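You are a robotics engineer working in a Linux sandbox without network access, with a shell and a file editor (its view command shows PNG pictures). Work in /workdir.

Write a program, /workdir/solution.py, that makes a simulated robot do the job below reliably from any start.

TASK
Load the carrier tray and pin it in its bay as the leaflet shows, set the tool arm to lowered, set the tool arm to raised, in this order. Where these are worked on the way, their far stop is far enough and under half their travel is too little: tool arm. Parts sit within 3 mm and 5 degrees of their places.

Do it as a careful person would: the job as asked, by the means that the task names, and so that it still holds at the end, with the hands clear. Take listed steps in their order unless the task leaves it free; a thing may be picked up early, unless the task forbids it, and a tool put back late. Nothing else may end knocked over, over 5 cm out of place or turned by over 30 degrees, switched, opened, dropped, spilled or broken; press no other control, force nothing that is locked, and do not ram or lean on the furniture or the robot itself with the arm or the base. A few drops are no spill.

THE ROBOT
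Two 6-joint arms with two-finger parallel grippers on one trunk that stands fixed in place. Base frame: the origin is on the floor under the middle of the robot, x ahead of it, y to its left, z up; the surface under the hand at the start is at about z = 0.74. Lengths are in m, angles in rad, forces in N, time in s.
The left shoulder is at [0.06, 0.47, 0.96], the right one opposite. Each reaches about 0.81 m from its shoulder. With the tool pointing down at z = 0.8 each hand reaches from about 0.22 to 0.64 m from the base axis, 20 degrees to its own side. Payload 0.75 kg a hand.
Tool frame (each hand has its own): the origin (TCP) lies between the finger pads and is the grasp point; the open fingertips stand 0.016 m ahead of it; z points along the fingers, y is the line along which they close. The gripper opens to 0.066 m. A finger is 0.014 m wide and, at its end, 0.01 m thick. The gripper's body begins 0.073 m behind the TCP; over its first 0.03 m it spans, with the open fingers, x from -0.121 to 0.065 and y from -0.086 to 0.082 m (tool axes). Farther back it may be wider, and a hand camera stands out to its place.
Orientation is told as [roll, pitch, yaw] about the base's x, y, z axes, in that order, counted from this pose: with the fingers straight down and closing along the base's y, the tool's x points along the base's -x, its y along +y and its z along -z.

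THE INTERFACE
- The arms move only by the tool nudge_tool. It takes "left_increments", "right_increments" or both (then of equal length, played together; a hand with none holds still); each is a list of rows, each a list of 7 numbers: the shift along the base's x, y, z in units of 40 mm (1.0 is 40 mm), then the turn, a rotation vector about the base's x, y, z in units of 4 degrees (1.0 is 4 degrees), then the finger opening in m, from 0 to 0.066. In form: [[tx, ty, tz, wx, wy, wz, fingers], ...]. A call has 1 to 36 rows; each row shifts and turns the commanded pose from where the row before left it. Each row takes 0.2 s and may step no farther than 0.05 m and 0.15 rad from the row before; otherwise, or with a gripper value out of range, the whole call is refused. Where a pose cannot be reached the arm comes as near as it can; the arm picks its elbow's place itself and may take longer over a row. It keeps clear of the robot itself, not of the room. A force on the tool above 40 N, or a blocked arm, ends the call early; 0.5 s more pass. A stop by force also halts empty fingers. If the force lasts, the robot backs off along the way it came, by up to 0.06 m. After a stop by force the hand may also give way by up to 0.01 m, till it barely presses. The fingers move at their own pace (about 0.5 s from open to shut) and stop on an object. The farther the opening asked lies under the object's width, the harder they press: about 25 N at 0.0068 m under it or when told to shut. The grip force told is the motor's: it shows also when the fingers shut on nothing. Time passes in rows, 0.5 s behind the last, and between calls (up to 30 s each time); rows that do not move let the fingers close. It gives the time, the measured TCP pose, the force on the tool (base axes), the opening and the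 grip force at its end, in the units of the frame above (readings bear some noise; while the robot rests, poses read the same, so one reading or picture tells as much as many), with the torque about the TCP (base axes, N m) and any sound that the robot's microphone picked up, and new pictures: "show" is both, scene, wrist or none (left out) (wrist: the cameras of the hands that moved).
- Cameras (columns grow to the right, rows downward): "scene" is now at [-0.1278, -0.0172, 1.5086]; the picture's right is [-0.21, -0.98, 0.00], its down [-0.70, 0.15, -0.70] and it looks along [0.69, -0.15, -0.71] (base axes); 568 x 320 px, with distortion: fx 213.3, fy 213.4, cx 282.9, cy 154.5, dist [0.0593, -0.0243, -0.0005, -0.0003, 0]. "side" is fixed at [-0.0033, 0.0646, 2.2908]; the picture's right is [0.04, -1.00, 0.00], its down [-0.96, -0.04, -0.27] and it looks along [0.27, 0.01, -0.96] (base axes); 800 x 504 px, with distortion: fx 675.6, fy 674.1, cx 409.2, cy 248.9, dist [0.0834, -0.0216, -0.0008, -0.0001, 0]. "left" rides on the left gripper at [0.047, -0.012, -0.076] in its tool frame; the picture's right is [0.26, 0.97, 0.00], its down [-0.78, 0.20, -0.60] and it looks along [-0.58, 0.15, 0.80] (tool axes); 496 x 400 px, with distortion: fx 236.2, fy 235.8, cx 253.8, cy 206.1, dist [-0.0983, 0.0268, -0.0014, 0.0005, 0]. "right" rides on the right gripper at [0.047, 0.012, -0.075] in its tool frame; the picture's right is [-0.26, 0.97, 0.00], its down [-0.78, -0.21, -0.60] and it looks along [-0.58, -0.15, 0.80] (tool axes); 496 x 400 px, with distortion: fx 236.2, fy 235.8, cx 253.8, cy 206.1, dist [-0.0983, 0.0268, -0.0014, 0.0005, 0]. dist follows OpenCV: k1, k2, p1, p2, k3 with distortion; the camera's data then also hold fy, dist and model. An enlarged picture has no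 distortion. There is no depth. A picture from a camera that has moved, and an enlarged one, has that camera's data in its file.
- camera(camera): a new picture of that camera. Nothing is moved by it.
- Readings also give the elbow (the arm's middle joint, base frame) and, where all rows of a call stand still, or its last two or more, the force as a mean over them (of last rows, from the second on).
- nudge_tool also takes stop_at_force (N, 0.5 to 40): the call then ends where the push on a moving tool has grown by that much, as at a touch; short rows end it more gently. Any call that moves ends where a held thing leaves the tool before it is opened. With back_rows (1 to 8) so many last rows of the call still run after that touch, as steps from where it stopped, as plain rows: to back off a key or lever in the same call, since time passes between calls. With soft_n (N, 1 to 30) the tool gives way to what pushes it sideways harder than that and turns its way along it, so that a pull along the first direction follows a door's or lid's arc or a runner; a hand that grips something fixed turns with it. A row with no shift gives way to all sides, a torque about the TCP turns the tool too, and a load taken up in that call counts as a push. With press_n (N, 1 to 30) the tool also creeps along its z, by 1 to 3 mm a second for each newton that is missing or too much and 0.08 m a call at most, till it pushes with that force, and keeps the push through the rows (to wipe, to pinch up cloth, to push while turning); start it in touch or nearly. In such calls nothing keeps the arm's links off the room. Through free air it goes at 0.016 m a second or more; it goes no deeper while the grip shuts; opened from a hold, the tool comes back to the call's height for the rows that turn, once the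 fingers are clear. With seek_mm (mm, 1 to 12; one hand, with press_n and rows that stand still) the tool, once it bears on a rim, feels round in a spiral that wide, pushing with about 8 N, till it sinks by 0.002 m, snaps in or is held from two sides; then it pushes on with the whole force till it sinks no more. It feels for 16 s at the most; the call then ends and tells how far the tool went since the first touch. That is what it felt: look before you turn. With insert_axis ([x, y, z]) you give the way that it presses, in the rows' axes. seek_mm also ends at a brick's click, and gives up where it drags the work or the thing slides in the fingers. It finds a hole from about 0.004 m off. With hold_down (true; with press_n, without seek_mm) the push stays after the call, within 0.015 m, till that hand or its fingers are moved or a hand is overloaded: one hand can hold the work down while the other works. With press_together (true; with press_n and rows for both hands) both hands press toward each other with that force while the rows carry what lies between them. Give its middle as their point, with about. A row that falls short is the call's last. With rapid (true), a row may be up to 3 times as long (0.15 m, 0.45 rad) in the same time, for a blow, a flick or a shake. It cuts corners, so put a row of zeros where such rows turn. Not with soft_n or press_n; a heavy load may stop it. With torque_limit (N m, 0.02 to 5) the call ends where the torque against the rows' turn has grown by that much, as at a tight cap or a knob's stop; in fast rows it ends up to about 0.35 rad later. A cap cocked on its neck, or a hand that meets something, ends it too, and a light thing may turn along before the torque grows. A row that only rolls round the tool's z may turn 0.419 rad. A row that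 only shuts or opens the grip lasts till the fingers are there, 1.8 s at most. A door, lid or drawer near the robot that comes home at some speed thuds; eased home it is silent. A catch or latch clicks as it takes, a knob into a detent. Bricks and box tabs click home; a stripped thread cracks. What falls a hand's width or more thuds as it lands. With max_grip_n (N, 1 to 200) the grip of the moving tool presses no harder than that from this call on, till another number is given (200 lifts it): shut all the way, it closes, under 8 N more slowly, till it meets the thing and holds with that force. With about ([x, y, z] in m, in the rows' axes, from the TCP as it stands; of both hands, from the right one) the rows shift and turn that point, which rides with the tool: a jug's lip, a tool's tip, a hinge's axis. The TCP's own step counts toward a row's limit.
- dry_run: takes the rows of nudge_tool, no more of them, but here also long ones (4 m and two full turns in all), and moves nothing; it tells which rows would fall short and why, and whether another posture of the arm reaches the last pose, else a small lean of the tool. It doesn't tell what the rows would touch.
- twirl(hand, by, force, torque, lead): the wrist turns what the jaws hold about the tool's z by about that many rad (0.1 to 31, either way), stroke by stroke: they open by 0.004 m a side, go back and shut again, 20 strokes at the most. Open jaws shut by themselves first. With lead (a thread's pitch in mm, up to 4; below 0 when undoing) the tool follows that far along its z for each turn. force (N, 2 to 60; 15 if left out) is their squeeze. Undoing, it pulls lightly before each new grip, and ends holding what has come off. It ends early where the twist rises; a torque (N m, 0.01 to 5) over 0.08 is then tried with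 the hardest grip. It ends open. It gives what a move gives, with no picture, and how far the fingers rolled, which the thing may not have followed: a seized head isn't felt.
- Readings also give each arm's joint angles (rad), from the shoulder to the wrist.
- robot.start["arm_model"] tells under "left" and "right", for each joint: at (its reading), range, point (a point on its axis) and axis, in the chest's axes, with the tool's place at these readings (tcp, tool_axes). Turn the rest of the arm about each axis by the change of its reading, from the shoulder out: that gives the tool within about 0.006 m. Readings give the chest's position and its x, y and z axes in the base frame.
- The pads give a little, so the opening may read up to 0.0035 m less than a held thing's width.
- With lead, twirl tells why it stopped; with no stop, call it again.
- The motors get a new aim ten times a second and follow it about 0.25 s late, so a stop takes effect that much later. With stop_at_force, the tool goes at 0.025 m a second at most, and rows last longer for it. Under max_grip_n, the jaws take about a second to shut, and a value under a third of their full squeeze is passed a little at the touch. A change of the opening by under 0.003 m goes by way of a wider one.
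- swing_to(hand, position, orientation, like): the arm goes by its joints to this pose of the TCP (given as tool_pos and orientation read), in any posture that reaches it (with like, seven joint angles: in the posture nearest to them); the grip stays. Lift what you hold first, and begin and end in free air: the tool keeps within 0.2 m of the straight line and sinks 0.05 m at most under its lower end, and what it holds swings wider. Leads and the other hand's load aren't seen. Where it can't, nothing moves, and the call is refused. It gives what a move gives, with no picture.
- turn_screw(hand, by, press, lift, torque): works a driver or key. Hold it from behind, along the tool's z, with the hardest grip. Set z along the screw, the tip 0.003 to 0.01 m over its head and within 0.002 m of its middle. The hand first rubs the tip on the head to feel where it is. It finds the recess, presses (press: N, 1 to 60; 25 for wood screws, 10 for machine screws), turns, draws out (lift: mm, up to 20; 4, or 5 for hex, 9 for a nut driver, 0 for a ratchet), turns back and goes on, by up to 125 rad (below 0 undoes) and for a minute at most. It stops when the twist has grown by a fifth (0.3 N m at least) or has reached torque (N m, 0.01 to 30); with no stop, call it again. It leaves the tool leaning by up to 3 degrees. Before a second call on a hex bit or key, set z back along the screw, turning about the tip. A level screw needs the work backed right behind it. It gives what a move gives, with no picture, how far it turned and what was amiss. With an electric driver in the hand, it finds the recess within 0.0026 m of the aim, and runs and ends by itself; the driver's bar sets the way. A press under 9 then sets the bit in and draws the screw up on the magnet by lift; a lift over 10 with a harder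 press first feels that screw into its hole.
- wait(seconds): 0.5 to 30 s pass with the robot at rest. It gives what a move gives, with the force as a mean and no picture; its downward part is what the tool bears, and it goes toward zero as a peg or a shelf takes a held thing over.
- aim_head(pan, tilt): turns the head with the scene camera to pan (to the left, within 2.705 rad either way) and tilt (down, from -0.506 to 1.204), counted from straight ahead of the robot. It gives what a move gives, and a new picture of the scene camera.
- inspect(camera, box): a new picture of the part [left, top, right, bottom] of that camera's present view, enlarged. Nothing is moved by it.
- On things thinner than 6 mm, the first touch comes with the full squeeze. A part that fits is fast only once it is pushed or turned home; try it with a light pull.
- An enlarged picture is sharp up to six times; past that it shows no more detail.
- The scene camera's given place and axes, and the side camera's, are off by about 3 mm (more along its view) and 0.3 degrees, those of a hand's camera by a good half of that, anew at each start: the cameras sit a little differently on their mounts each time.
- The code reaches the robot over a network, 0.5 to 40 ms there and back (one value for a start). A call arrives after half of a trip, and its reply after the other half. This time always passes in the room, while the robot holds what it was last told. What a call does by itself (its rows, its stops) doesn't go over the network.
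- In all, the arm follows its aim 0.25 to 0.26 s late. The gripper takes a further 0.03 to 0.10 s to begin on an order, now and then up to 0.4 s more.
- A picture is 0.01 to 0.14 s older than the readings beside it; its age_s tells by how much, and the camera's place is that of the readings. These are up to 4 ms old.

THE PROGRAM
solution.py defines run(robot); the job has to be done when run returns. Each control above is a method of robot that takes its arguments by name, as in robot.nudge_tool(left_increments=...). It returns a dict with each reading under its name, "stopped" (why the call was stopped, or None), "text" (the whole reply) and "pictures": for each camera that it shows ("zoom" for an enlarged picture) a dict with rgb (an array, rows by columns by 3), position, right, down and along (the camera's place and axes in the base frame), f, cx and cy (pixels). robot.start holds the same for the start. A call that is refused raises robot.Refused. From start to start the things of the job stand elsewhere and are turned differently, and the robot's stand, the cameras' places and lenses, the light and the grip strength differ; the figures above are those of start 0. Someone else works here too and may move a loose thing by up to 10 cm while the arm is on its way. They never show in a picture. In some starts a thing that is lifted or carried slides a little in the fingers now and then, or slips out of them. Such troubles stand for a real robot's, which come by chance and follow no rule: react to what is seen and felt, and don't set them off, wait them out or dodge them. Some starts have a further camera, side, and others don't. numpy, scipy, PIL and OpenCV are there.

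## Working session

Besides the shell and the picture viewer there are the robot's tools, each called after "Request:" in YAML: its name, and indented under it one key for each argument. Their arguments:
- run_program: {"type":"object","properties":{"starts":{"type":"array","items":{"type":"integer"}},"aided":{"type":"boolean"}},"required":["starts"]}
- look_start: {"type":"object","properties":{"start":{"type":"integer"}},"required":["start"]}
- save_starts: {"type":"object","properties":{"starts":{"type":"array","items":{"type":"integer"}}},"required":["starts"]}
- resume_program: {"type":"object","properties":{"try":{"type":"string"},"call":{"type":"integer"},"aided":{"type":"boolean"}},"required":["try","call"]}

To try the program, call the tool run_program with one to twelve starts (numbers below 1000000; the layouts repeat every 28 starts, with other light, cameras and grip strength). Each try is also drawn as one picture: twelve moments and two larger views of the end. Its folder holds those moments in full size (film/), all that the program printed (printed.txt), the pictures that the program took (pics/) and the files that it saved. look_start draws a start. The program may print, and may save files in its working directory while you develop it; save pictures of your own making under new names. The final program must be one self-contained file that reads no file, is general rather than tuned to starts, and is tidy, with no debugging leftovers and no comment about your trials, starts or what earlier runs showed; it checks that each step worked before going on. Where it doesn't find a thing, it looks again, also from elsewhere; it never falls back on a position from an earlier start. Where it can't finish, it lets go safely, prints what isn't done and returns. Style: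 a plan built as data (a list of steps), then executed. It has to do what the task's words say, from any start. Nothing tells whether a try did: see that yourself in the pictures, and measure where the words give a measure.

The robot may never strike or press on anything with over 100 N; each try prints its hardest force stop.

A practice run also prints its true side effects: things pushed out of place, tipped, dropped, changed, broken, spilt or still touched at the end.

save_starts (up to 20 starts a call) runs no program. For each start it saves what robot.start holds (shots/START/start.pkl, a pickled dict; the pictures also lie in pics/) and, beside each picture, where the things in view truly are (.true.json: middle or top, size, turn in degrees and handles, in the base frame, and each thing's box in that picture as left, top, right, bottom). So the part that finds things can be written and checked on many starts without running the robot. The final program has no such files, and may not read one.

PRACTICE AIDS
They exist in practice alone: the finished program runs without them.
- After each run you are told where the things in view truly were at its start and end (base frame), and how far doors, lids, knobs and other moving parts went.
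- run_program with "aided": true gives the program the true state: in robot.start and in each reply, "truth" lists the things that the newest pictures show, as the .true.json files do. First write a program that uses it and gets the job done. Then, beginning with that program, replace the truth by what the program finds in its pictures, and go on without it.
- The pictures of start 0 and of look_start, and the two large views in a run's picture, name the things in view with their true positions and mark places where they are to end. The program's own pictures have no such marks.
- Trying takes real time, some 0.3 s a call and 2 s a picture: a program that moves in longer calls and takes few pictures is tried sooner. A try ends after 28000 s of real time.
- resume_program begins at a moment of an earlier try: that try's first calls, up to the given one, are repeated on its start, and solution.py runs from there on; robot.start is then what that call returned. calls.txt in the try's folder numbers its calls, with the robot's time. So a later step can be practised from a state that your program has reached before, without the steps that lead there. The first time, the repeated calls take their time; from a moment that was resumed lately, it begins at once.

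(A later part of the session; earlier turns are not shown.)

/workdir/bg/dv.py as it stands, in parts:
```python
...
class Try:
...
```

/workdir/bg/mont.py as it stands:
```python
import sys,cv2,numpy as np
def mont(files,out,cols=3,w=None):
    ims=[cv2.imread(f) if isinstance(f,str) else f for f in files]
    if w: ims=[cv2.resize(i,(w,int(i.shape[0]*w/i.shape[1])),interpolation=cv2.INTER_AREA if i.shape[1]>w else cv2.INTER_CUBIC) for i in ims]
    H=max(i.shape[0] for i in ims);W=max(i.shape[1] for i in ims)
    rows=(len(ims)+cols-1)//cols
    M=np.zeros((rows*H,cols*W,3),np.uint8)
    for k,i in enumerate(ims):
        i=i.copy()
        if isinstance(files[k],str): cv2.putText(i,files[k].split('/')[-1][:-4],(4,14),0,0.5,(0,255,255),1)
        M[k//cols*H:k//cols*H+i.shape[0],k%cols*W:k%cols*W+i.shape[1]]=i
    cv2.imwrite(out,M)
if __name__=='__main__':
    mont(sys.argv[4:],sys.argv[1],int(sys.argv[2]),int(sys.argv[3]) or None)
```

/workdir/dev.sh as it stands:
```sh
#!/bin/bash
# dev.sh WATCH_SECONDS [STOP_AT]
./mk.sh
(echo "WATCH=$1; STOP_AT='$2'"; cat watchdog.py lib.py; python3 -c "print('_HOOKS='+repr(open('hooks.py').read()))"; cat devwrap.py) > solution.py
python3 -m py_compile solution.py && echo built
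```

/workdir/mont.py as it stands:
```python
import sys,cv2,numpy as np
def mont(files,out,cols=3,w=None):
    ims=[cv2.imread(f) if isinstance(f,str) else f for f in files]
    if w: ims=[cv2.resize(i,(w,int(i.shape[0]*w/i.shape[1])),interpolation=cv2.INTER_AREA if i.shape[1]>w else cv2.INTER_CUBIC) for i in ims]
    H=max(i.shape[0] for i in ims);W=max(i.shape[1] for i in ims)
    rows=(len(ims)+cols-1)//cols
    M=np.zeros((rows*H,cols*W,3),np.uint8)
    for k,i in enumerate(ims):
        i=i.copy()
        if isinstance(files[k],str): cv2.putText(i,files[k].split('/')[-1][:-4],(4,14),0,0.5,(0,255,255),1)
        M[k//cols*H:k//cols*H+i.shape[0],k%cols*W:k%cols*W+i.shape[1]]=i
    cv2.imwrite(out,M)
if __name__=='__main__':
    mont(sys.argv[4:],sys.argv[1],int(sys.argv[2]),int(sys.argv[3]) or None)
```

```bash
cd /workdir; tail -n 12 bg/a.txt | cut -c1-40,200-400; tail -n 12 bg/b.txt | cut -c1-40,200-400; pkill -f mock.py; ./dev.sh 2700; cat devwrap.py; cat watchdog.py
```

```text
2 61s calls 139 rows 1612 gap 4 blaR>4/1 6, clear the tray's way, bring the tray to the bay 
18 71s calls 238 rows 2746 gap 2 bluL1/1
22 77s calls 235 rows 2766 gap 2 bluL0/1
11 83s calls 218 rows 2477 gap 2 blaL0/1
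19 71s calls 201 rows 2249 gap 2 blaL0/1
0 70s calls 204 rows 2312 gap 2 redL0/15
4 53s calls 201 rows 2220 gap 2 bluL0/15
6 50s calls 186 rows 2070 gap 2 blaL0/15
8 86s calls 229 rows 2525 gap 2 redL1/15
3 77s calls 219 rows 2507 gap 2 blaL1/30
14 63s calls 212 rows 2335 gap 2 bluL0/1
23 76s calls 226 rows 2646 gap 2 bluL1/3
21 67s calls 216 rows 2420 gap 2 blaL0/1
20 62s calls 203 rows 2325 gap 2 bluL1/3
1 90s calls 234 rows 2726 gap 2 redL1/30
5 73s calls 207 rows 2413 gap 2 bluL0/15
7 112s calls 241 rows 2710 gap 2 redL>6/
built

# ======== DEV
import pickle as _pk, time as _tm, traceback as _tb
np.set_printoptions(precision=1,suppress=True,linewidth=200)
_LOG=[]; _T0=_tm.time(); _OUT=open('dev.txt','w')
def say(*a):
    print(f'[{len(_LOG)} {_tm.time()-_T0:.0f}s]',*a,file=_OUT,flush=True)
def _pack(r):
    r=dict(r); r.pop('text',None)
    r['pictures']={k:{**p,'rgb':cv2.imencode('.png',p['rgb'])[1].tobytes()} for k,p in (r.get('pictures') or {}).items()}
    return r
class _Proxy:
    def __init__(s,robot): s.r=robot; s.start=robot.start; s.Refused=robot.Refused; s.f=open('log.pk','wb'); s.put('start',{},robot.start)
    def put(s,name,k,r): _LOG.append(name); _pk.dump((name,k,_pack(r) if isinstance(r,dict) else r),s.f); s.f.flush()
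    def __getattr__(s,name):
        def call(**k):
            try: r=getattr(s.r,name)(**k)
            except s.Refused as e: s.put(name,k,str(e)); raise
            s.put(name,k,r)
            if r.get('stopped'): say('STOPPED',r['stopped'])
            t=r.get('text','')
            for w in ('thud','click','crack','sound','heard'):
                if w in t: say('SOUND',[l for l in t.split('\n') if w in l][:1]); break
            return r
        return call
exec(_HOOKS)
_run=run
def run(robot):
    try: _run(_Proxy(robot))
    except _Stop: pass
    except Exception: say(_tb.format_exc()); print(_tb.format_exc()[-600:])
    say('END'); print('calls',len(_LOG),'real',round(_tm.time()-_T0),'cpu',round(_tm.process_time()))
import threading as _th, os as _os, sys as _sys, faulthandler as _fh
def _bark():
    print('WATCHDOG'); _sys.stdout.flush()
    try: _fh.dump_traceback()
    except Exception: pass
    _os._exit(3)
_t=_th.Timer(WATCH,_bark); _t.daemon=True; _t.start()
```

Request:
run_program:
  starts: [67,75,76,77,78,80,81,82]
  aided: true

```text
start 67: the program ran to its end; ended at 1097 s after 399 calls; force stops 0; side effects: none; picture: runs/026_start67/film.png
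truly, at the start (base frame, m): carrier tray middle [0.465, 0.381, 0.758], turned -162.0 degrees; sample coil middle [0.345, -0.114, 0.783], turned 122.0 degrees; sample coil middle [0.477, -0.427, 0.773], turned 29.0 degrees; sample coil middle [0.51, 0.002, 0.783], turned 39.0 degrees; sample coil middle [0.302, 0.023, 0.783], turned 153.0 degrees; sample coil middle [0.55, -0.287, 0.773], turned -26.0 degrees; sample coil middle [0.478, -0.212, 0.773], turned 90.0 degrees; index pin middle [0.407, 0.209, 0.76], turned -56.0 degrees; tool arm middle [0.505, -0.021, 0.981], slid to 0.0 (shut 0.0, open 0.08); fourth feeler middle [0.483, 0.042, 0.913], slid to -0.0 (shut 0.0, open 0.007)
truly, at the end (base frame, m): carrier tray middle [0.448, 0.0, 0.768], turned -90.0 degrees; sample coil middle [0.483, -0.001, 0.795], turned -90.0 degrees; sample coil middle [0.527, 0.001, 0.795], turned -90.0 degrees; sample coil middle [0.484, 0.061, 0.795], turned -90.0 degrees; sample coil middle [0.527, -0.06, 0.795], turned -90.0 degrees; sample coil middle [0.528, 0.061, 0.795], turned -91.0 degrees; sample coil middle [0.483, -0.06, 0.795], turned -90.0 degrees; index pin middle [0.363, 0.0, 0.761], turned 124.0 degrees; tool arm middle [0.505, -0.021, 0.981], slid to -0.0 (shut 0.0, open 0.08)
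truly, parts that move: tool arm slides from 0 (shut) to 80 (open) mm: 0 at the start, 0 to 80 on the way, -0 at the end; fourth feeler slides from 0 (shut) to 7 (open) mm: -0 at the start, -0 to 3.2 on the way, -0 at the end; fifth feeler slides from 0 (shut) to 7 (open) mm: -0 at the start, -0 to 3.2 on the way, -0 at the end; sixth feeler slides from 0 (shut) to 7 (open) mm: -0 at the start, -0 to 3.2 on the way, -0 at the end; first feeler slides from 0 (shut) to 7 (open) mm: -0 at the start, -0 to 3.2 on the way, -0 at the end; third feeler slides from 0 (shut) to 7 (open) mm: -0 at the start, -0 to 3.2 on the way, -0 at the end; second feeler slides from 0 (shut) to 7 (open) mm: -0 at the start, -0 to 3.2 on the way, -0 at the end
calls 400 real 1266 cpu 277

start 75: the program ran to its end; ended at 1054 s after 386 calls; force stops 0; side effects: none; picture: runs/026_start75/film.png
truly, at the start (base frame, m): carrier tray middle [0.425, 0.266, 0.758], turned 19.0 degrees; sample coil middle [0.52, -0.172, 0.773], turned 118.0 degrees; sample coil middle [0.461, -0.024, 0.783], turned 79.0 degrees; sample coil middle [0.264, -0.34, 0.773], turned 176.0 degrees; sample coil middle [0.415, 0.072, 0.783], turned -147.0 degrees; sample coil middle [0.247, -0.266, 0.773], turned -76.0 degrees; sample coil middle [0.238, -0.066, 0.773], turned 124.0 degrees; index pin middle [0.255, 0.244, 0.76], turned -82.0 degrees; tool arm middle [0.505, -0.021, 0.981], slid to 0.0 (shut 0.0, open 0.08)
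truly, at the end (base frame, m): carrier tray middle [0.449, 0.0, 0.768], turned -90.0 degrees; sample coil middle [0.528, 0.061, 0.795], turned -90.0 degrees; sample coil middle [0.528, 0.0, 0.795], turned -90.0 degrees; sample coil middle [0.528, -0.062, 0.795], turned -91.0 degrees; sample coil middle [0.484, 0.06, 0.795], turned -90.0 degrees; sample coil middle [0.484, -0.001, 0.795], turned -90.0 degrees; sample coil middle [0.483, -0.062, 0.795], turned -91.0 degrees; index pin middle [0.364, 0.0, 0.761], turned 99.0 degrees; tool arm middle [0.505, -0.021, 0.981], slid to -0.0 (shut 0.0, open 0.08)
truly, parts that move: tool arm slides from 0 (shut) to 80 (open) mm: 0 at the start, 0 to 80 on the way, -0 at the end; first feeler slides from 0 (shut) to 7 (open) mm: -0 at the start, -0 to 3.2 on the way, -0 at the end; fourth feeler slides from 0 (shut) to 7 (open) mm: -0 at the start, -0 to 3.2 on the way, -0 at the end; fifth feeler slides from 0 (shut) to 7 (open) mm: -0 at the start, -0 to 3.2 on the way, -0 at the end; second feeler slides from 0 (shut) to 7 (open) mm: -0 at the start, -0 to 3.2 on the way, -0 at the end; sixth feeler slides from 0 (shut) to 7 (open) mm: -0 at the start, -0 to 3.2 on the way, -0 at the end; third feeler slides from 0 (shut) to 7 (open) mm: -0 at the start, -0 to 3.2 on the way, -0 at the end
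calls 387 real 1225 cpu 260

start 76: the program ran to its end; ended at 1056 s after 384 calls; force stops 0; side effects: none; picture: runs/026_start76/film.png
truly, at the start (base frame, m): carrier tray middle [0.438, 0.342, 0.758], turned 162.0 degrees; sample coil middle [0.344, -0.123, 0.773], turned 161.0 degrees; sample coil middle [0.494, -0.11, 0.773], turned -10.0 degrees; sample coil middle [0.281, -0.121, 0.773], turned -106.0 degrees; sample coil middle [0.511, -0.006, 0.783], turned 119.0 degrees; sample coil middle [0.414, 0.022, 0.783], turned 10.0 degrees; sample coil middle [0.49, 0.091, 0.783], turned -27.0 degrees; index pin middle [0.599, 0.225, 0.76], turned 150.0 degrees; tool arm middle [0.555, 0.029, 0.981], slid to 0.0 (shut 0.0, open 0.08); sixth feeler middle [0.533, -0.03, 0.913], slid to -0.0 (shut 0.0, open 0.007); fifth feeler middle [0.533, 0.031, 0.913], slid to -0.0 (shut 0.0, open 0.007)
truly, at the end (base frame, m): carrier tray middle [0.498, 0.05, 0.768], turned -90.0 degrees; sample coil middle [0.577, 0.111, 0.795], turned -89.0 degrees; sample coil middle [0.534, -0.01, 0.795], turned -90.0 degrees; sample coil middle [0.533, 0.112, 0.795], turned -90.0 degrees; sample coil middle [0.577, -0.01, 0.795], turned -90.0 degrees; sample coil middle [0.533, 0.051, 0.795], turned -90.0 degrees; sample coil middle [0.577, 0.051, 0.795], turned -90.0 degrees; index pin middle [0.413, 0.05, 0.761], turned -150.0 degrees; tool arm middle [0.555, 0.029, 0.981], slid to 0.0 (shut 0.0, open 0.08)
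truly, parts that move: tool arm slides from 0 (shut) to 80 (open) mm: 0 at the start, 0 to 80 on the way, 0 at the end; sixth feeler slides from 0 (shut) to 7 (open) mm: -0 at the start, -0 to 3.2 on the way, -0 at the end; fifth feeler slides from 0 (shut) to 7 (open) mm: -0 at the start, -0 to 3.2 on the way, -0 at the end; fourth feeler slides from 0 (shut) to 7 (open) mm: -0 at the start, -0 to 3.2 on the way, -0 at the end; first feeler slides from 0 (shut) to 7 (open) mm: -0 at the start, -0 to 3.2 on the way, -0 at the end; second feeler slides from 0 (shut) to 7 (open) mm: -0 at the start, -0 to 3.2 on the way, -0 at the end; third feeler slides from 0 (shut) to 7 (open) mm: -0 at the start, -0 to 3.2 on the way, -0 at the end
calls 385 real 1250 cpu 275

start 77: the program ran to its end; ended at 1142 s after 433 calls; force stops 0; side effects: none; picture: runs/026_start77/film.png
truly, at the start (base frame, m): carrier tray middle [0.455, 0.363, 0.758], turned 38.0 degrees; sample coil middle [0.571, 0.034, 0.783], turned -15.0 degrees; sample coil middle [0.575, -0.271, 0.773], turned 15.0 degrees; sample coil middle [0.487, 0.083, 0.783], turned 77.0 degrees; sample coil middle [0.394, 0.084, 0.783], turned 156.0 degrees; sample coil middle [0.478, -0.333, 0.773], turned 164.0 degrees; sample coil middle [0.419, -0.118, 0.773], turned -30.0 degrees; index pin middle [0.332, -0.106, 0.76], turned 76.0 degrees; tool arm middle [0.555, 0.029, 0.981], slid to 0.0 (shut 0.0, open 0.08); sixth feeler middle [0.533, -0.03, 0.913], slid to -0.0 (shut 0.0, open 0.007); fourth feeler middle [0.533, 0.092, 0.913], slid to -0.0 (shut 0.0, open 0.007); fifth feeler middle [0.533, 0.031, 0.913], slid to -0.0 (shut 0.0, open 0.007)
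truly, at the end (base frame, m): carrier tray middle [0.499, 0.049, 0.768], turned -90.0 degrees; sample coil middle [0.534, 0.048, 0.795], turned -90.0 degrees; sample coil middle [0.533, -0.013, 0.795], turned -90.0 degrees; sample coil middle [0.577, -0.012, 0.795], turned -90.0 degrees; sample coil middle [0.534, 0.109, 0.795], turned -90.0 degrees; sample coil middle [0.578, 0.11, 0.795], turned -91.0 degrees; sample coil middle [0.578, 0.048, 0.795], turned -91.0 degrees; index pin middle [0.413, 0.05, 0.761], turned 166.0 degrees; tool arm middle [0.555, 0.029, 0.981], slid to 0.0 (shut 0.0, open 0.08)
truly, parts that move: tool arm slides from 0 (shut) to 80 (open) mm: 0 at the start, 0 to 80 on the way, 0 at the end; sixth feeler slides from 0 (shut) to 7 (open) mm: -0 at the start, -0 to 3.2 on the way, -0 at the end; fourth feeler slides from 0 (shut) to 7 (open) mm: -0 at the start, -0 to 3.2 on the way, -0 at the end; fifth feeler slides from 0 (shut) to 7 (open) mm: -0 at the start, -0 to 3.2 on the way, -0 at the end; first feeler slides from 0 (shut) to 7 (open) mm: -0 at the start, -0 to 3.2 on the way, -0 at the end; third feeler slides from 0 (shut) to 7 (open) mm: -0 at the start, -0 to 3.2 on the way, -0 at the end; second feeler slides from 0 (shut) to 7 (open) mm: -0 at the start, -0 to 3.2 on the way, -0 at the end
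clear the tray's way: there is no way to get at what lies in the tray's way
pin the tray: the pin doesn't sit right
calls 434 real 1317 cpu 305

start 78: the program ran to its end; ended at 1402 s after 481 calls; force stops 0; side effects: none; picture: runs/026_start78/film.png
truly, at the start (base frame, m): carrier tray middle [0.527, 0.31, 0.758], turned -45.0 degrees; sample coil middle [0.487, 0.024, 0.783], turned -28.0 degrees; sample coil middle [0.384, -0.304, 0.773], turned 154.0 degrees; sample coil middle [0.58, -0.105, 0.773], turned -84.0 degrees; sample coil middle [0.485, -0.339, 0.773], turned -22.0 degrees; sample coil middle [0.373, -0.067, 0.783], turned 39.0 degrees; sample coil middle [0.51, -0.13, 0.773], turned 29.0 degrees; index pin middle [0.279, 0.018, 0.76], turned 63.0 degrees; tool arm middle [0.555, 0.029, 0.981], slid to 0.0 (shut 0.0, open 0.08); fifth feeler middle [0.533, 0.03, 0.913], slid to -0.0 (shut 0.0, open 0.007); sixth feeler middle [0.533, -0.031, 0.913], slid to -0.0 (shut 0.0, open 0.007)
truly, at the end (base frame, m): carrier tray middle [0.499, 0.051, 0.768], turned -90.0 degrees; sample coil middle [0.534, 0.049, 0.795], turned -90.0 degrees; sample coil middle [0.578, 0.05, 0.795], turned -90.0 degrees; sample coil middle [0.534, 0.111, 0.795], turned -90.0 degrees; sample coil middle [0.577, -0.01, 0.795], turned -90.0 degrees; sample coil middle [0.578, 0.112, 0.795], turned -90.0 degrees; sample coil middle [0.534, -0.01, 0.795], turned -91.0 degrees; index pin middle [0.413, 0.051, 0.761], turned -69.0 degrees; tool arm middle [0.555, 0.029, 0.981], slid to -0.0 (shut 0.0, open 0.08)
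truly, parts that move: tool arm slides from 0 (shut) to 80 (open) mm: 0 at the start, 0 to 80 on the way, -0 at the end; fifth feeler slides from 0 (shut) to 7 (open) mm: -0 at the start, -0 to 3.2 on the way, -0 at the end; sixth feeler slides from 0 (shut) to 7 (open) mm: -0 at the start, -0 to 3.2 on the way, -0 at the end; fourth feeler slides from 0 (shut) to 7 (open) mm: -0 at the start, -0 to 3.2 on the way, -0 at the end; first feeler slides from 0 (shut) to 7 (open) mm: -0 at the start, -0 to -0 on the way, -0 at the end; third feeler slides from 0 (shut) to 7 (open) mm: -0 at the start, -0 to 3.2 on the way, -0 at the end; second feeler slides from 0 (shut) to 7 (open) mm: -0 at the start, -0 to -0 on the way, -0 at the end
load coil 6: the blue coil isn't where it was
calls 482 real 1500 cpu 369

start 80: the program ran to its end; ended at 1035 s after 364 calls; force stops 0; side effects: none; picture: runs/026_start80/film.png
truly, at the start (base frame, m): carrier tray middle [0.403, 0.338, 0.758], turned -112.0 degrees; sample coil middle [0.358, -0.147, 0.773], turned 42.0 degrees; sample coil middle [0.523, -0.24, 0.773], turned 82.0 degrees; sample coil middle [0.34, -0.024, 0.783], turned -25.0 degrees; sample coil middle [0.418, 0.021, 0.783], turned 30.0 degrees; sample coil middle [0.563, -0.146, 0.773], turned -154.0 degrees; sample coil middle [0.27, -0.379, 0.773], turned 36.0 degrees; index pin middle [0.256, 0.034, 0.76], turned 62.0 degrees; tool arm middle [0.505, -0.021, 0.981], slid to 0.0 (shut 0.0, open 0.08); fourth feeler middle [0.483, 0.042, 0.913], slid to -0.0 (shut 0.0, open 0.007); fifth feeler middle [0.483, -0.019, 0.913], slid to -0.0 (shut 0.0, open 0.007); sixth feeler middle [0.483, -0.08, 0.913], slid to -0.0 (shut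 0.0, open 0.007)
truly, at the end (base frame, m): carrier tray middle [0.318, 0.167, 0.77], turned -61.0 degrees; sample coil middle [0.349, 0.187, 0.795], turned -61.0 degrees; sample coil middle [0.381, 0.136, 0.797], turned -61.0 degrees; sample coil middle [0.417, 0.155, 0.794], turned -61.0 degrees; sample coil middle [0.322, 0.242, 0.792], turned -61.0 degrees; sample coil middle [0.36, 0.262, 0.789], turned -61.0 degrees; sample coil middle [0.388, 0.208, 0.791], turned -61.0 degrees; index pin middle [0.261, -0.239, 0.76], turned 93.0 degrees; tool arm middle [0.505, -0.021, 0.981], slid to 0.0 (shut 0.0, open 0.08); fourth feeler middle [0.483, 0.042, 0.913], slid to -0.0 (shut 0.0, open 0.007); fifth feeler middle [0.483, -0.019, 0.913], slid to -0.0 (shut 0.0, open 0.007); sixth feeler middle [0.483, -0.08, 0.913], slid to -0.0 (shut 0.0, open 0.007)
truly, parts that move: tool arm slides from 0 (shut) to 80 (open) mm: 0 at the start, 0 to 0 on the way, 0 at the end; fourth feeler slides from 0 (shut) to 7 (open) mm: -0 at the start, -0 to -0 on the way, -0 at the end; fifth feeler slides from 0 (shut) to 7 (open) mm: -0 at the start, -0 to -0 on the way, -0 at the end; sixth feeler slides from 0 (shut) to 7 (open) mm: -0 at the start, -0 to -0 on the way, -0 at the end; first feeler slides from 0 (shut) to 7 (open) mm: -0 at the start, -0 to -0 on the way, -0 at the end; second feeler slides from 0 (shut) to 7 (open) mm: -0 at the start, -0 to -0 on the way, -0 at the end; third feeler slides from 0 (shut) to 7 (open) mm: -0 at the start, -0 to -0 on the way, -0 at the end
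bring the tray to the bay: the left arm was stopped: stopped in row 5 (left hand): the held thing left the tool; the commanded pose is now the measured one
bring the tray to the bay: the tray isn't where it was
bring the tray to the bay: the tray isn't where it was
DEV STOP the tray isn't where it was
calls 365 real 1193 cpu 276

start 81: the program ran to its end; ended at 1158 s after 429 calls; force stops 0; side effects: none; picture: runs/026_start81/film.png
truly, at the start (base frame, m): carrier tray middle [0.489, 0.37, 0.758], turned 112.0 degrees; sample coil middle [0.622, -0.283, 0.773], turned 76.0 degrees; sample coil middle [0.45, -0.009, 0.783], turned 151.0 degrees; sample coil middle [0.534, -0.125, 0.773], turned -176.0 degrees; sample coil middle [0.319, -0.11, 0.773], turned 110.0 degrees; sample coil middle [0.509, -0.026, 0.783], turned -56.0 degrees; sample coil middle [0.417, -0.366, 0.773], turned 1.0 degrees; index pin middle [0.3, 0.106, 0.76], turned 95.0 degrees; tool arm middle [0.555, 0.029, 0.981], slid to 0.0 (shut 0.0, open 0.08); fourth feeler middle [0.533, 0.092, 0.913], slid to -0.0 (shut 0.0, open 0.007); fifth feeler middle [0.533, 0.031, 0.913], slid to -0.0 (shut 0.0, open 0.007)
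truly, at the end (base frame, m): carrier tray middle [0.498, 0.05, 0.768], turned -89.0 degrees; sample coil middle [0.533, 0.05, 0.795], turned -90.0 degrees; sample coil middle [0.534, -0.011, 0.795], turned -89.0 degrees; sample coil middle [0.533, 0.11, 0.795], turned -90.0 degrees; sample coil middle [0.578, -0.011, 0.795], turned -90.0 degrees; sample coil middle [0.577, 0.111, 0.795], turned -90.0 degrees; sample coil middle [0.577, 0.051, 0.795], turned -90.0 degrees; index pin middle [0.413, 0.049, 0.761], turned 20.0 degrees; tool arm middle [0.555, 0.029, 0.981], slid to -0.0 (shut 0.0, open 0.08)
truly, parts that move: tool arm slides from 0 (shut) to 80 (open) mm: 0 at the start, 0 to 80 on the way, -0 at the end; fourth feeler slides from 0 (shut) to 7 (open) mm: -0 at the start, -0 to 3.2 on the way, -0 at the end; fifth feeler slides from 0 (shut) to 7 (open) mm: -0 at the start, -0 to 3.2 on the way, -0 at the end; first feeler slides from 0 (shut) to 7 (open) mm: -0 at the start, -0 to -0 on the way, -0 at the end; second feeler slides from 0 (shut) to 7 (open) mm: -0 at the start, -0 to -0 on the way, -0 at the end; third feeler slides from 0 (shut) to 7 (open) mm: -0 at the start, -0 to -0 on the way, -0 at the end; sixth feeler slides from 0 (shut) to 7 (open) mm: -0 at the start, -0 to 3.2 on the way, -0 at the end
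calls 430 real 1292 cpu 274

start 82: the program ran to its end; ended at 1107 s after 404 calls; force stops 0; side effects: none; picture: runs/026_start82/film.png
truly, at the start (base frame, m): carrier tray middle [0.372, 0.296, 0.758], turned 165.0 degrees; sample coil middle [0.274, 0.104, 0.783], turned 128.0 degrees; sample coil middle [0.42, -0.112, 0.783], turned 100.0 degrees; sample coil middle [0.252, -0.184, 0.773], turned -84.0 degrees; sample coil middle [0.45, 0.043, 0.783], turned 49.0 degrees; sample coil middle [0.467, -0.305, 0.773], turned -48.0 degrees; sample coil middle [0.558, -0.161, 0.773], turned -18.0 degrees; index pin middle [0.576, 0.168, 0.76], turned -85.0 degrees; tool arm middle [0.505, -0.021, 0.981], slid to 0.0 (shut 0.0, open 0.08); fourth feeler middle [0.483, 0.041, 0.913], slid to -0.0 (shut 0.0, open 0.007)
truly, at the end (base frame, m): carrier tray middle [0.448, 0.0, 0.768], turned -90.0 degrees; sample coil middle [0.527, 0.061, 0.795], turned -90.0 degrees; sample coil middle [0.527, 0.0, 0.795], turned -90.0 degrees; sample coil middle [0.483, 0.061, 0.795], turned -90.0 degrees; sample coil middle [0.528, -0.059, 0.795], turned -90.0 degrees; sample coil middle [0.484, 0.001, 0.795], turned -90.0 degrees; sample coil middle [0.484, -0.061, 0.795], turned -90.0 degrees; index pin middle [0.363, 0.0, 0.761], turned -27.0 degrees; tool arm middle [0.505, -0.021, 0.981], slid to 0.0 (shut 0.0, open 0.08)
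truly, parts that move: tool arm slides from 0 (shut) to 80 (open) mm: 0 at the start, 0 to 80 on the way, 0 at the end; fourth feeler slides from 0 (shut) to 7 (open) mm: -0 at the start, -0 to 3.2 on the way, -0 at the end; sixth feeler slides from 0 (shut) to 7 (open) mm: -0 at the start, -0 to 3.2 on the way, -0 at the end; fifth feeler slides from 0 (shut) to 7 (open) mm: -0 at the start, -0 to 3.2 on the way, -0 at the end; second feeler slides from 0 (shut) to 7 (open) mm: -0 at the start, -0 to 3.2 on the way, -0 at the end; third feeler slides from 0 (shut) to 7 (open) mm: -0 at the start, -0 to 3.2 on the way, -0 at the end; first feeler slides from 0 (shut) to 7 (open) mm: -0 at the start, -0 to 3.2 on the way, -0 at the end
lower the tool arm: the tool arm isn't where it was
calls 405 real 1254 cpu 274
```

```bash
cd /workdir; cat p.sh q.sh; grep -n "STOPPED" runs/026_start80/dev.txt; tail -n 32 runs/026_start80/dev.txt | cut -c1-260
```

```text
#!/bin/bash
# p.sh RUN from to [width]
awk -F'[][ ]' -v a=$2 -v b=$3 '$2>=a && $2<=b' runs/$1/dev.txt | sed 's/np.float64//g' | cut -c1-${4:-190}
#!/bin/bash
# q.sh RUN from to : compact log
./p.sh $1 $2 $3 ${4:-130} | grep -v "parts \[" | grep -v "go miss" 
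291:[338 1114s] STOPPED stopped in row 5 (left hand): the held thing left the tool; the commanded pose is now the measured one
[330 1097s]     go miss [ 0.1 -0.   1.3] [-0.2 -0.3 -0.2] F [ 2.1 -2.8  3.7]
[331 1099s]     tray 0.8 0.48 moved [-0.3 0.2 0.2|0.2 0.1 0.2]
[332 1100s]     go miss [ 0.4 -0.8 -0.9] [0.  0.2 0.2] F [ 1.5 -1.2  3.8]
[333 1100s]   grip 0.0 gap 29.5
[334 1102s]     go miss [-0.1 -0.6 -0.6] [ 0.  -0.2  0.4] F [ -1.2  -0.4 -11. ]
[335 1104s]     hold 0.73 0.29 moved [-0.4 0.3 0.5|0.3 -0.2 0.0] vs grasp [-0.6 -0.1 1.8|0.5 -0.2 -0.2]
[336 1107s]     go miss [-0.6  1.4 -2.5] [ 0.2  0.2 -0. ] F [-8.5  4.2 -0.3]
[338 1114s] STOPPED stopped in row 5 (left hand): the held thing left the tool; the commanded pose is now the measured one
[338 1114s] TROUBLE the left arm was stopped: stopped in row 5 (left hand): the held thing left the tool; the commanded pose is now the measured one
[341 1116s]     go miss [ 1.7 -1.9  0.6] [-0.4 -0.2 -0.1] F [-0.6  1.3 -5.9]
[341 1116s] STEP survey the bench 6
[344 1124s]   tray [370.8 198.8 740.0|0.0 0.0 -59.5] in bay [-199.6 -133.3 0.0|0.0 0.0 30.6]
[346 1128s]   parts [('blu', 0.72, 'cs', [425, 151, 782], 0), ('bla', 0.83, 'cs', [387, 128, 782], 0), ('bla', 0.83, 'cs', [394, 203, 782], 0), ('red', 0.77, 'cs', [363, 256, 782], 0), ('red', 0.78, 'cs', [356, 181, 782], 0), ('blu', 0.8, 'cs', [325, 233, 782]
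[347 1130s]   depth 1.2
[347 1130s] STEP bring the tray to the bay 5
[347 1131s]   hop tray left final 3.0 from [370.8 198.8 740.0|0.0 0.0 -59.5] to [368.8 -0.8 750.0|-0.0 -0.0 -90.1] lean 0 w 0.0295 gc 0.0
[349 1142s] TROUBLE the tray isn't where it was
[349 1142s] STEP survey the bench 6
[352 1153s]   tray [370.8 198.7 740.0|0.0 0.0 -59.5] in bay [-199.6 -133.3 0.0|0.0 0.0 30.6]
[354 1156s]   parts [('blu', 0.72, 'cs', [425, 151, 782], 0), ('bla', 0.83, 'cs', [387, 128, 782], 0), ('bla', 0.83, 'cs', [394, 203, 782], 0), ('red', 0.77, 'cs', [363, 256, 782], 0), ('red', 0.78, 'cs', [356, 181, 782], 0), ('blu', 0.8, 'cs', [325, 233, 782]
[355 1158s]   depth 1.2
[355 1158s] STEP bring the tray to the bay 4
[355 1160s]   hop tray left final 4.0 from [370.8 198.7 740.0|0.0 0.0 -59.5] to [368.8 -0.8 750.0|-0.0 -0.0 -90.1] lean 0 w 0.0295 gc 0.0
[357 1166s] TROUBLE the tray isn't where it was
[357 1166s] STEP survey the bench 6
[360 1174s]   tray [370.8 198.8 740.0|0.0 0.0 -59.5] in bay [-199.6 -133.3 0.0|0.0 0.0 30.6]
[362 1177s]   parts [('blu', 0.72, 'cs', [425, 151, 782], 0), ('bla', 0.83, 'cs', [387, 128, 782], 0), ('bla', 0.83, 'cs', [394, 203, 782], 0), ('red', 0.77, 'cs', [363, 256, 782], 0), ('red', 0.78, 'cs', [356, 181, 782], 0), ('blu', 0.8, 'cs', [325, 233, 782]
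[363 1179s]   depth 1.2
[363 1179s] STEP bring the tray to the bay 3
[363 1184s]   hop tray left final 5.0 from [370.8 198.8 740.0|0.0 0.0 -59.5] to [368.8 -0.8 750.0|-0.0 -0.0 -90.1] lean 0 w 0.0295 gc 0.0
[365 1193s] TROUBLE the tray isn't where it was
[365 1193s] END
```

View /workdir/runs/026_start80/film.png

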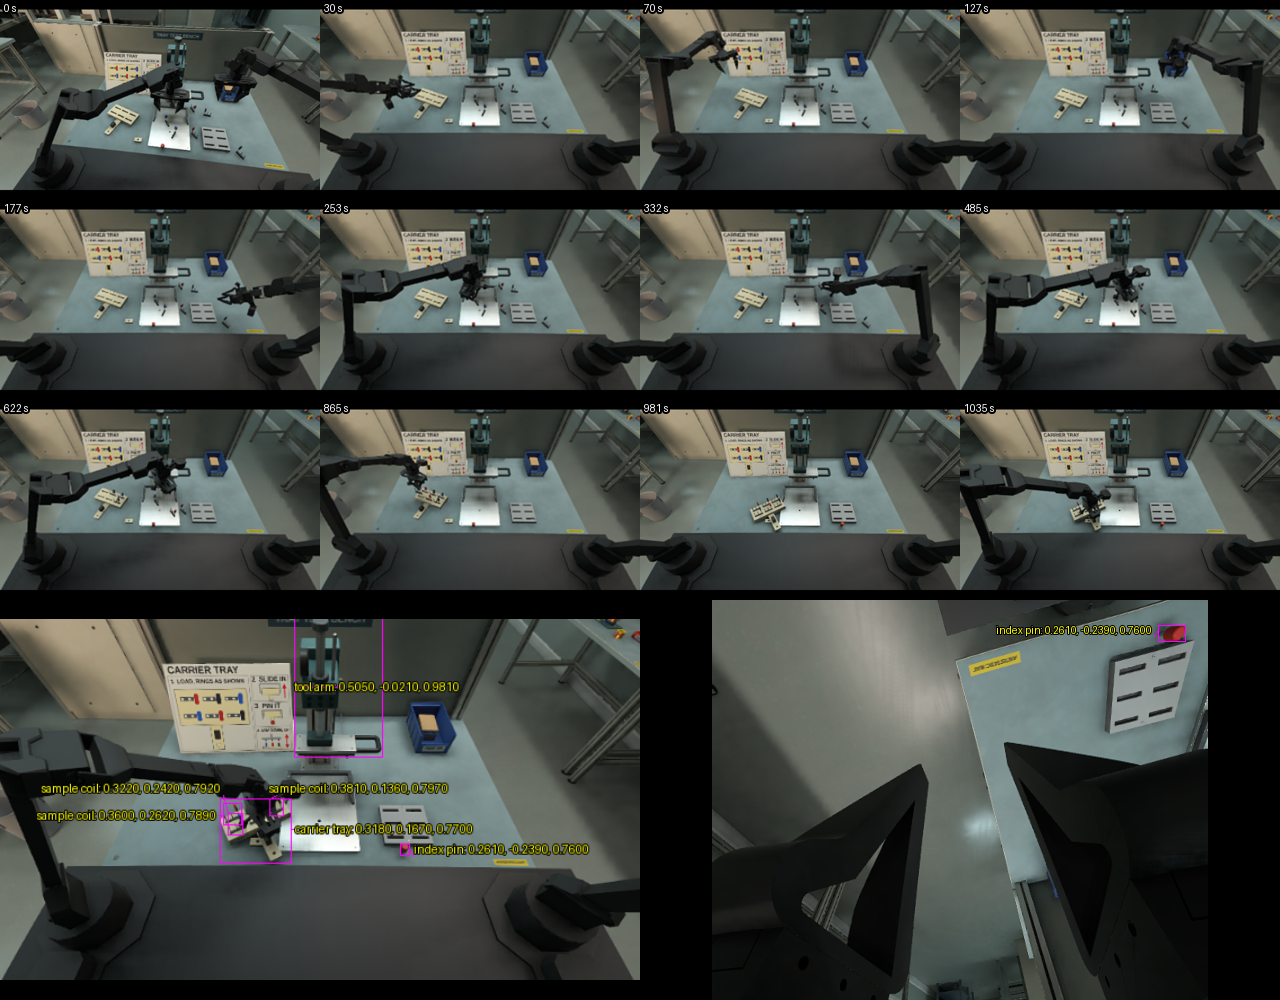

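```bash
cd /workdir; cat dv.py; cat hooks.py; cat t4.py; cat sh.py
```

```text
from lib import *
import pickle
from mont import mont
np.set_printoptions(precision=2,suppress=True,linewidth=200)
def load(d): return pickle.load(open(f'runs/{d}/log.pkl','rb'))
def draw(view,items,s=2,crop=None,gamma=.8,text=''):
    im=(255*(view.rgb[...,::-1]/255.)**gamma).astype(np.uint8)
    im=cv2.resize(im,None,fx=s,fy=s,interpolation=cv2.INTER_CUBIC); allp=[]
    for it in items:
        shape,frame=it[:2]; col=it[2] if len(it)>2 else (0,255,0)
        _,px,n,k=view.outline(shape,frame); px=px*s+(s-1)/2; allp.append(px)
        for p in px: cv2.circle(im,tuple(np.int32(p*16)),14,col,-1,cv2.LINE_AA,4)
    if crop is not None and len(np.vstack(allp)):
        p=np.vstack(allp); a=np.maximum(p.min(0)-crop,0).astype(int); b=(p.max(0)+crop).astype(int); im=im[a[1]:b[1],a[0]:b[0]].copy()
    cv2.putText(im,text,(3,12),0,.45,(0,255,255),1)
    return im
def tpose(t,base=None):
    R=turn(EZ*t.get('yaw',0)*DEG); c=np.array(t['centre'])
    if t['name']=='carrier tray': return pose(c+R@[0,.057,-.018],R)
    if t['name']=='sample coil': return pose(np.r_[c[:2],t['foot_top_z'][0]],R)
    if t['name']=='index pin': return pose(np.r_[c[:2],t['foot_top_z'][0]],R)
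    if t['name']=='tool arm': return pose([c[0],c[1]+.021,.74],turn(-EZ*np.pi/2))
def rough(v,shape,T,rad=60,blur=2,yaws=(0,),step=2):
    best=(-9,None); g=np.mgrid[-rad:rad+1:step,-rad:rad+1:step].reshape(2,-1).T
    for y in yaws:
      for sc in (.9,1,1.1):
        F=T@spin(EZ,y*DEG); m=carry(F,shape.middle); F=pose((m-v.frame[:3,3])*(sc-1))@F
        _,px,n,k=v.outline(shape,F,False); a=v.agreement(px,n,k,g,blur); i=a.argmax()
        if a[i]>best[0]: best=(a[i],v.swung(F,shape.middle,v.project(carry(F,shape.middle))+g[i]))
    return best
LOOSE=[.03]*3+[.2]*3
def allpk(f):
    out=[]
    with open(f,'rb') as h:
        try:
            for _ in range(5000): out.append(pickle.load(h))
        except Exception: pass
    return out
KINDS={k.name:k for k in [*COILS.values(),PIN,TRAY,HEAD,BAY,RACK,LEAFLET]}
class Try:
    def __init__(s,d):
        import glob,os
        d=glob.glob(f'runs/*{d}')[0]; s.log=allpk(d+'/log.pk'); s.views={v['i']:v for v in allpk(d+'/views.pk')} if os.path.exists(d+'/views.pk') else {}
        s.start=dict(s.log[0][2]); s.start['pictures']={k:s.dec(p) for k,p in s.start['pictures'].items()}
    def dec(s,p): return {**p,'rgb':cv2.imdecode(np.frombuffer(p['rgb'],np.uint8),1)}
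    def pic(s,i): return s.dec(list(s.log[i][2]['pictures'].values())[0])
    def view(s,i):
        w=s.views[i]; return View(s.pic(i),w['frame'],[Solid(*x) for x in w['solids']])
    def room(s,i):
        w=s.views[i]; R=Room(s); R.surveys=1; R.head.errors=w['head']
        for n,f,sc,ch in w['things']:
            t=Thing(KINDS[n],f,sc,ch); a={'bay':'bay','rack':'rack','leaflet':'leaflet','tool arm':'tool_arm','tray':'tray'}.get(n)
            setattr(R,a,t) if a else R.parts.append(t)
        for a,d in zip(R.arms,w['arms']):
            a.joints,a.errors,a.gap,a.hold,a.margin=d['joints'],d['errors'],d['gap'],d['hold'],0; a.load=d['load'] and Thing(KINDS[d['load']],a.tool@a.hold)
        R.order=[(COILS[c],seat(k)) for k,c in enumerate((RED,DARK,BLUE,BLUE,RED,DARK))]
        return R
    def truth(s,i): return s.log[i][2].get('truth')
    def show(s,i,sc=1):
        R=s.room(i); v=s.view(i); it=[(t.kind.shape,t.frame) for t in R.things(())]+[(a.load.kind.shape,a.load.frame,(255,0,255)) for a in R.arms if a.load]
        return draw(v,it,sc,text=str(i))
class _Stop(Exception): pass
def _f(F): return f"[{F[0,3]*1e3:.1f} {F[1,3]*1e3:.1f} {F[2,3]*1e3:.1f}|{' '.join(f'{x:.1f}' for x in turn_of(F)/DEG)}]"
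def _wrap(cls,name,after=None,before=None):
    g=getattr(cls,name)
    def w(*a,**k):
        if before: before(*a,**k)
        r=g(*a,**k)
        if after: after(r,*a,**k)
        return r
    setattr(cls,name,w)
_plan=plan; _TR=[]
def plan(job):
    globals()['JOB']=job
    steps=_plan(job)
    for st in steps:
        def act(st=st,g=st.act):
            if STOP_AT and st.name.startswith(STOP_AT): raise _Stop
            say('STEP',st.name,st.patience)
            try: g()
            except Exception as e:
                say('TROUBLE',e); _TR.append(str(e))
                if _TR.count(str(e))>=3 or len(_TR)>7: print('DEV STOP',e); raise _Stop
                raise
        st.act=act
    return steps
def _parts(r,room,*a,**k): say('  parts',[(p.kind.name[:3],round(p.score,2),'c'*p.checked+'s'*p.snug,(p.middle*1e3).round().astype(int).tolist(),round(lean(p.frame)/DEG)) for p in room.parts])
_wrap(Room,'survey',_parts); _wrap(Room,'revise',_parts)
_wrap(Room,'find_tray',lambda r,room: say('  tray',_f(room.tray.frame),'in bay',_f(inverse(room.bay.frame)@room.tray.frame)))
_wrap(Room,'note',lambda r,room,eye,state,thing,m: say('  note',thing.kind.name,round(m.score,2),round(m.seen,2),'moved',_f(inverse(thing.frame)@m.frame)))
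_wrap(Job,'calibrate',lambda r,job,arm: say('  errors',arm.errors*1e3,job.room.head.errors*1e3,'misfits',np.array([np.linalg.norm(s.misfit(s.eye.errors,s.thing.frame)) for s in job.room.sightings])))
_wrap(Job,'move',before=lambda job,h,rim=None: say('  hop',h.thing.kind.name,h.arm.name,'final' if h.final else 'relay',round(h.cost,1),'from',_f(h.thing.frame),'to',_f(h.goal),'lean',round(180-lean(h.grasp.frame)/DEG),'w',h.grasp.width,'gc',round(h.grasp.cost,2)))
_wrap(Arm,'grip',lambda r,arm,*o: say('  grip',o[-1],'gap',round(arm.gap*1e3,1)))
_go=Arm.go
def _go2(arm,*stops,**k):
    _go(arm,*stops,**k); say('    go miss',(arm.tool[:3,3]-stops[-1][:3,3])*1e3,turn_of(arm.tool@inverse(stops[-1]))/DEG,'F',arm.force)
Arm.go=_go2
_fit=View.fit
def _fit2(v,shape,frame,*a,**k):
    m=_fit(v,shape,frame,*a,**k); globals()['_LAST']=(m,frame); return m
View.fit=_fit2
def _m(tag):
    m,f=_LAST; say('   ',tag,round(m.score,2),round(m.seen,2),'moved',_f(inverse(f)@m.frame))
_settle=View.settle
def _settle2(v,shape,frames,*a):
    m=_settle(v,shape,frames,*a); globals()['_LAST']=(m,frames[0]); return m
View.settle=_settle2
_wrap(Job,'measure',lambda r,job,v,arm,t,*a: _m('measure '+t.kind.name))
_fo=Arm.follow
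def _fo2(arm,path,learn=True):
    _fo(arm,path,learn)
    if _sys._getframe(1).f_code.co_name=='approach': say('    approach miss',(arm.tool[:3,3]-arm.frames(path[-1])[1][:3,3])*1e3,'joints',(arm.joints-path[-1])*1e3)
Arm.follow=_fo2
_mt=Job.measure_tray
def _mt2(job,v,arm):
    f=job.room.tray.frame; _mt(job,v,arm); m=v.among(job.room.screens(job.room.tray)+([s.at(arm.tool@arm.hold) for s in arm.load.kind.shape.solids] if arm.load else [])).fit(TRAY.shape,job.room.tray.frame,(1e-5,)*6,(2,))
    say('    tray',round(m.score,2),round(m.seen,2),'moved',_f(inverse(f)@job.room.tray.frame),*(('load in tray',_f(inverse(job.room.tray.frame)@arm.tool@arm.hold)) if arm.load else ()))
Job.measure_tray=_mt2
_mh=Job.measure_hold
def _mh2(job,v,arm):
    h=arm.hold; r=_mh(job,v,arm); m=v.among(job.room.screens(arm.load)).fit(arm.load.kind.shape,arm.tool@arm.hold,(1e-5,)*6,(2,))
    say('    hold',round(m.score,2),round(m.seen,2),'moved',_f(inverse(h)@arm.hold),'vs grasp',_f(arm.grasp.frame@arm.hold)); return r
Job.measure_hold=_mh2
_wrap(Job,'tool_arm_depth',lambda r,job: say('  depth',round(r*1e3,1)))
_VF=open('views.pk','wb')
def _dump(v,eye):
    room=JOB.room
    _pk.dump(dict(i=len(_LOG)-1,eye=eye,frame=v.frame,solids=[(s.points,s.planes) for s in v.solids],things=[(t.kind.name,t.frame,t.score,t.checked) for t in room.things(())],
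        arms=[dict(tool=a.tool,gap=a.gap,load=a.load and a.load.kind.name,hold=a.hold,joints=a.joints,errors=a.errors) for a in room.arms],head=room.head.errors),_VF); _VF.flush()
_wrap(Arm,'look',lambda v,arm,*a: _dump(v,arm.name)); _wrap(Head,'view',lambda v,h,p: _dump(v,'scene'))
from dv import *
import sys
T=Try(sys.argv[1]); last=None
for i,(n,k,r) in enumerate(T.log):
    if isinstance(r,dict) and r.get('truth'):
        tr=r['truth']; tr=tr if isinstance(tr,list) else sum(tr.values(),[])
        for t in tr:
            if t['name']==sys.argv[2]:
                c=(np.round(t['centre'],4).tolist(),t.get('yaw'))
                if c!=last: print(i,n,c)
                last=c
from dv import *
import sys
T=Try(sys.argv[1]); ids=eval(sys.argv[2]); ids=[i for i in ids if i in T.views]
ims=[T.show(i,1) for i in ids]
ims=[cv2.resize(im,(496,400)) for im in ims]
cols=int(sys.argv[3]) if len(sys.argv)>3 else 3
while len(ims)%cols: ims.append(ims[0]*0)
cv2.imwrite('pics/m.png',np.vstack([np.hstack(ims[k:k+cols]) for k in range(0,len(ims),cols)])); print(ids)
```

```bash
cd /workdir; cat > t20.py <<'E'
from dv import *
import sys
T=Try(sys.argv[1])
for i in eval(sys.argv[2]):
    n,k,r=T.log[i]
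    if not isinstance(r,dict): print(i,n,r); continue
    a=sys.argv[3]
    rows=k.get(a+'_increments')
    tr=[t for t in (r.get('truth') or []) if t['name']==(sys.argv[4] if len(sys.argv)>4 else 'carrier tray')] if isinstance(r.get('truth'),list) else ''
    print(i,n,len(rows) if rows else '',round(r['time_s'],1),np.array(r[a+'_tool_pos'])*1e3,'gap',r[a+'_finger_gap'],'gf',r[a+'_grip_force'],'F',r[a+'_wrist_force'],r['stopped'] or '',[(t['centre'],t.get('yaw'),t.get('foot_top_z')) for t in tr])
E
python3 t20.py 026_start80 "range(331,350)" left; grep -c . runs/026_start80/calls.txt; for s in 67 75 76 77 78 80 81 82; do echo == $s; grep -E "hold .*vs grasp" runs/026_start$s/dev.txt | awk '{print}' | sed 's/.*hold//' | awk -F'[][| ]+' '{m=sqrt($5*$5+$6*$6+$7*$7); if (m>2.2 || sqrt($8*$8+$9*$9+$10*$10)>3) print}' | head -8; done
```

```text
331 nudge_tool 8 954.6 [367.5 353.7 770.3] gap 0.0463 gf 0.0 F [1.5, -1.2, 3.8]  [([0.404, 0.339, 0.758], -113.0, [0.74, 0.776])]
332 nudge_tool 3 956.0 [367.3 353.8 770.2] gap 0.0295 gf 33.1 F [-0.3, -0.8, 6.7]  [([0.404, 0.339, 0.758], -113.0, [0.74, 0.776])]
333 nudge_tool 8 958.1 [367.  353.  795.5] gap 0.0295 gf 33.2 F [-1.2, -0.4, -11.0]  [([0.404, 0.339, 0.783], -113.0, [0.764, 0.802])]
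364
== 67
 0.75 0.84 moved [0.2 0.2 -3.9|-0.1 -0.1 -0.0] vs grasp [0.7 -0.4 -3.5|0.0 0.3 0.4]
 0.89 0.81 moved [-1.0 -2.7 0.1|-0.9 0.6 0.5] vs grasp [0.3 -0.8 -0.5|-0.3 0.3 0.3]
 0.72 0.83 moved [-0.3 -0.4 -3.1|-0.2 0.4 -0.1] vs grasp [0.1 -1.2 -3.6|-0.5 0.7 0.2]
== 75
 0.83 0.78 moved [0.1 2.0 -2.2|1.2 -0.0 0.1] vs grasp [0.1 2.5 -2.2|1.2 -0.0 0.3]
 0.85 0.82 moved [-0.2 0.8 -3.5|0.4 0.2 0.4] vs grasp [-0.1 0.9 -3.2|0.8 0.3 0.5]
 0.8 0.79 moved [0.2 -0.3 -2.5|-0.2 0.0 0.5] vs grasp [0.1 0.6 -1.8|-0.0 0.2 0.6]
== 76
 0.74 0.88 moved [-0.3 0.1 -7.7|-0.2 0.2 0.1] vs grasp [0.2 0.3 -7.5|-0.1 0.3 0.4]
 0.8 0.89 moved [0.1 -3.8 -7.5|-2.1 -0.3 0.4] vs grasp [0.1 -3.5 -7.0|-2.8 0.1 0.3]
== 77
 0.78 0.83 moved [0.2 1.6 -4.1|0.4 -0.1 -0.6] vs grasp [0.4 0.4 -3.7|0.2 -0.0 -0.3]
 0.76 0.86 moved [-0.4 6.0 -6.7|4.1 0.3 0.6] vs grasp [0.0 6.5 -10.4|4.3 0.2 0.3]
 0.79 0.79 moved [-0.2 2.7 -0.7|1.0 0.3 0.0] vs grasp [-0.0 0.3 -0.6|0.7 0.4 0.0]
 0.87 0.82 moved [-0.2 1.5 -4.3|0.9 0.2 -0.2] vs grasp [0.0 2.5 -3.5|1.0 0.1 -0.1]
 0.8 0.81 moved [0.5 1.5 -2.2|1.0 0.3 0.2] vs grasp [-0.2 0.6 -1.9|0.9 0.4 0.2]
 0.69 0.82 moved [0.6 3.0 -3.5|1.8 -0.1 0.0] vs grasp [0.4 3.7 -5.3|2.7 0.2 0.2]
 0.89 0.84 moved [-0.2 0.2 -3.9|0.1 0.0 -0.1] vs grasp [-0.1 0.2 -5.6|0.3 0.1 0.2]
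 0.77 0.79 moved [0.5 3.2 -0.4|1.0 0.0 -0.1] vs grasp [0.1 0.5 -0.4|0.5 0.0 -0.2]
== 78
 0.77 0.81 moved [0.3 -1.9 -1.9|-1.0 -0.4 -0.2] vs grasp [0.2 -1.3 -1.8|-1.4 0.2 0.2]
 0.74 0.81 moved [-2.6 -0.6 0.3|-0.7 0.5 1.5] vs grasp [-0.2 0.0 0.7|-0.1 0.2 1.1]
 0.8 0.82 moved [1.3 -1.4 -1.2|-0.8 -0.0 0.3] vs grasp [0.2 0.4 -0.7|-0.7 0.1 0.2]
 0.81 0.84 moved [0.4 -2.1 -5.5|-1.1 -0.2 0.5] vs grasp [0.1 -2.5 -6.6|-1.3 0.2 0.8]
 0.82 0.81 moved [-1.4 1.7 -1.0|1.0 0.6 0.0] vs grasp [-0.8 -0.8 -0.2|0.9 0.5 0.3]
 0.66 0.68 moved [-1.4 -10.6 -4.9|-16.9 -1.4 -3.6] vs grasp [0.1 -11.0 -4.7|-16.8 -0.9 -3.7]
 0.82 0.82 moved [-0.3 1.3 -1.8|0.9 0.3 0.2] vs grasp [-1.0 -0.0 -2.1|0.8 0.3 0.3]
 0.82 0.37 moved [-2.1 -0.5 -16.0|-0.5 -0.1 0.5] vs grasp [-2.4 -0.0 -16.7|-0.4 0.1 0.6]
== 80
 0.81 0.8 moved [-1.7 2.2 -0.3|1.2 0.8 0.3] vs grasp [-0.4 -0.4 -0.7|0.8 0.6 0.5]
 0.72 0.75 moved [0.0 -0.0 -2.4|0.5 0.2 0.3] vs grasp [-0.4 -0.6 -4.3|0.5 0.4 0.5]
== 81
 0.81 0.79 moved [-2.2 1.3 -0.5|0.8 0.8 0.1] vs grasp [0.1 -0.1 0.3|0.6 0.4 -0.0]
 0.82 0.81 moved [0.2 1.2 -1.9|1.0 0.4 0.3] vs grasp [-0.3 0.5 -1.4|0.9 0.6 0.6]
 0.83 0.78 moved [-0.3 1.6 -1.8|1.1 0.2 0.2] vs grasp [-0.1 2.0 -1.9|1.2 0.2 0.3]
== 82
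 0.82 0.82 moved [1.2 -2.5 -1.1|-1.1 0.2 0.4] vs grasp [-0.3 -0.9 -0.5|-0.8 0.2 0.4]Traceback (most recent call last):
  File "/workdir/t20.py", line 10, in <module>
    print(i,n,len(rows) if rows else '',round(r['time_s'],1),np.array(r[a+'_tool_pos'])*1e3,'gap',r[a+'_finger_gap'],'gf',r[a+'_grip_force'],'F',r[a+'_wrist_force'],r['stopped'] or '',[(t['centre'],t.get('yaw'),t.get('foot_top_z')) for t in tr])
                                              ~^^^^^^^^^^
KeyError: 'time_s'
```

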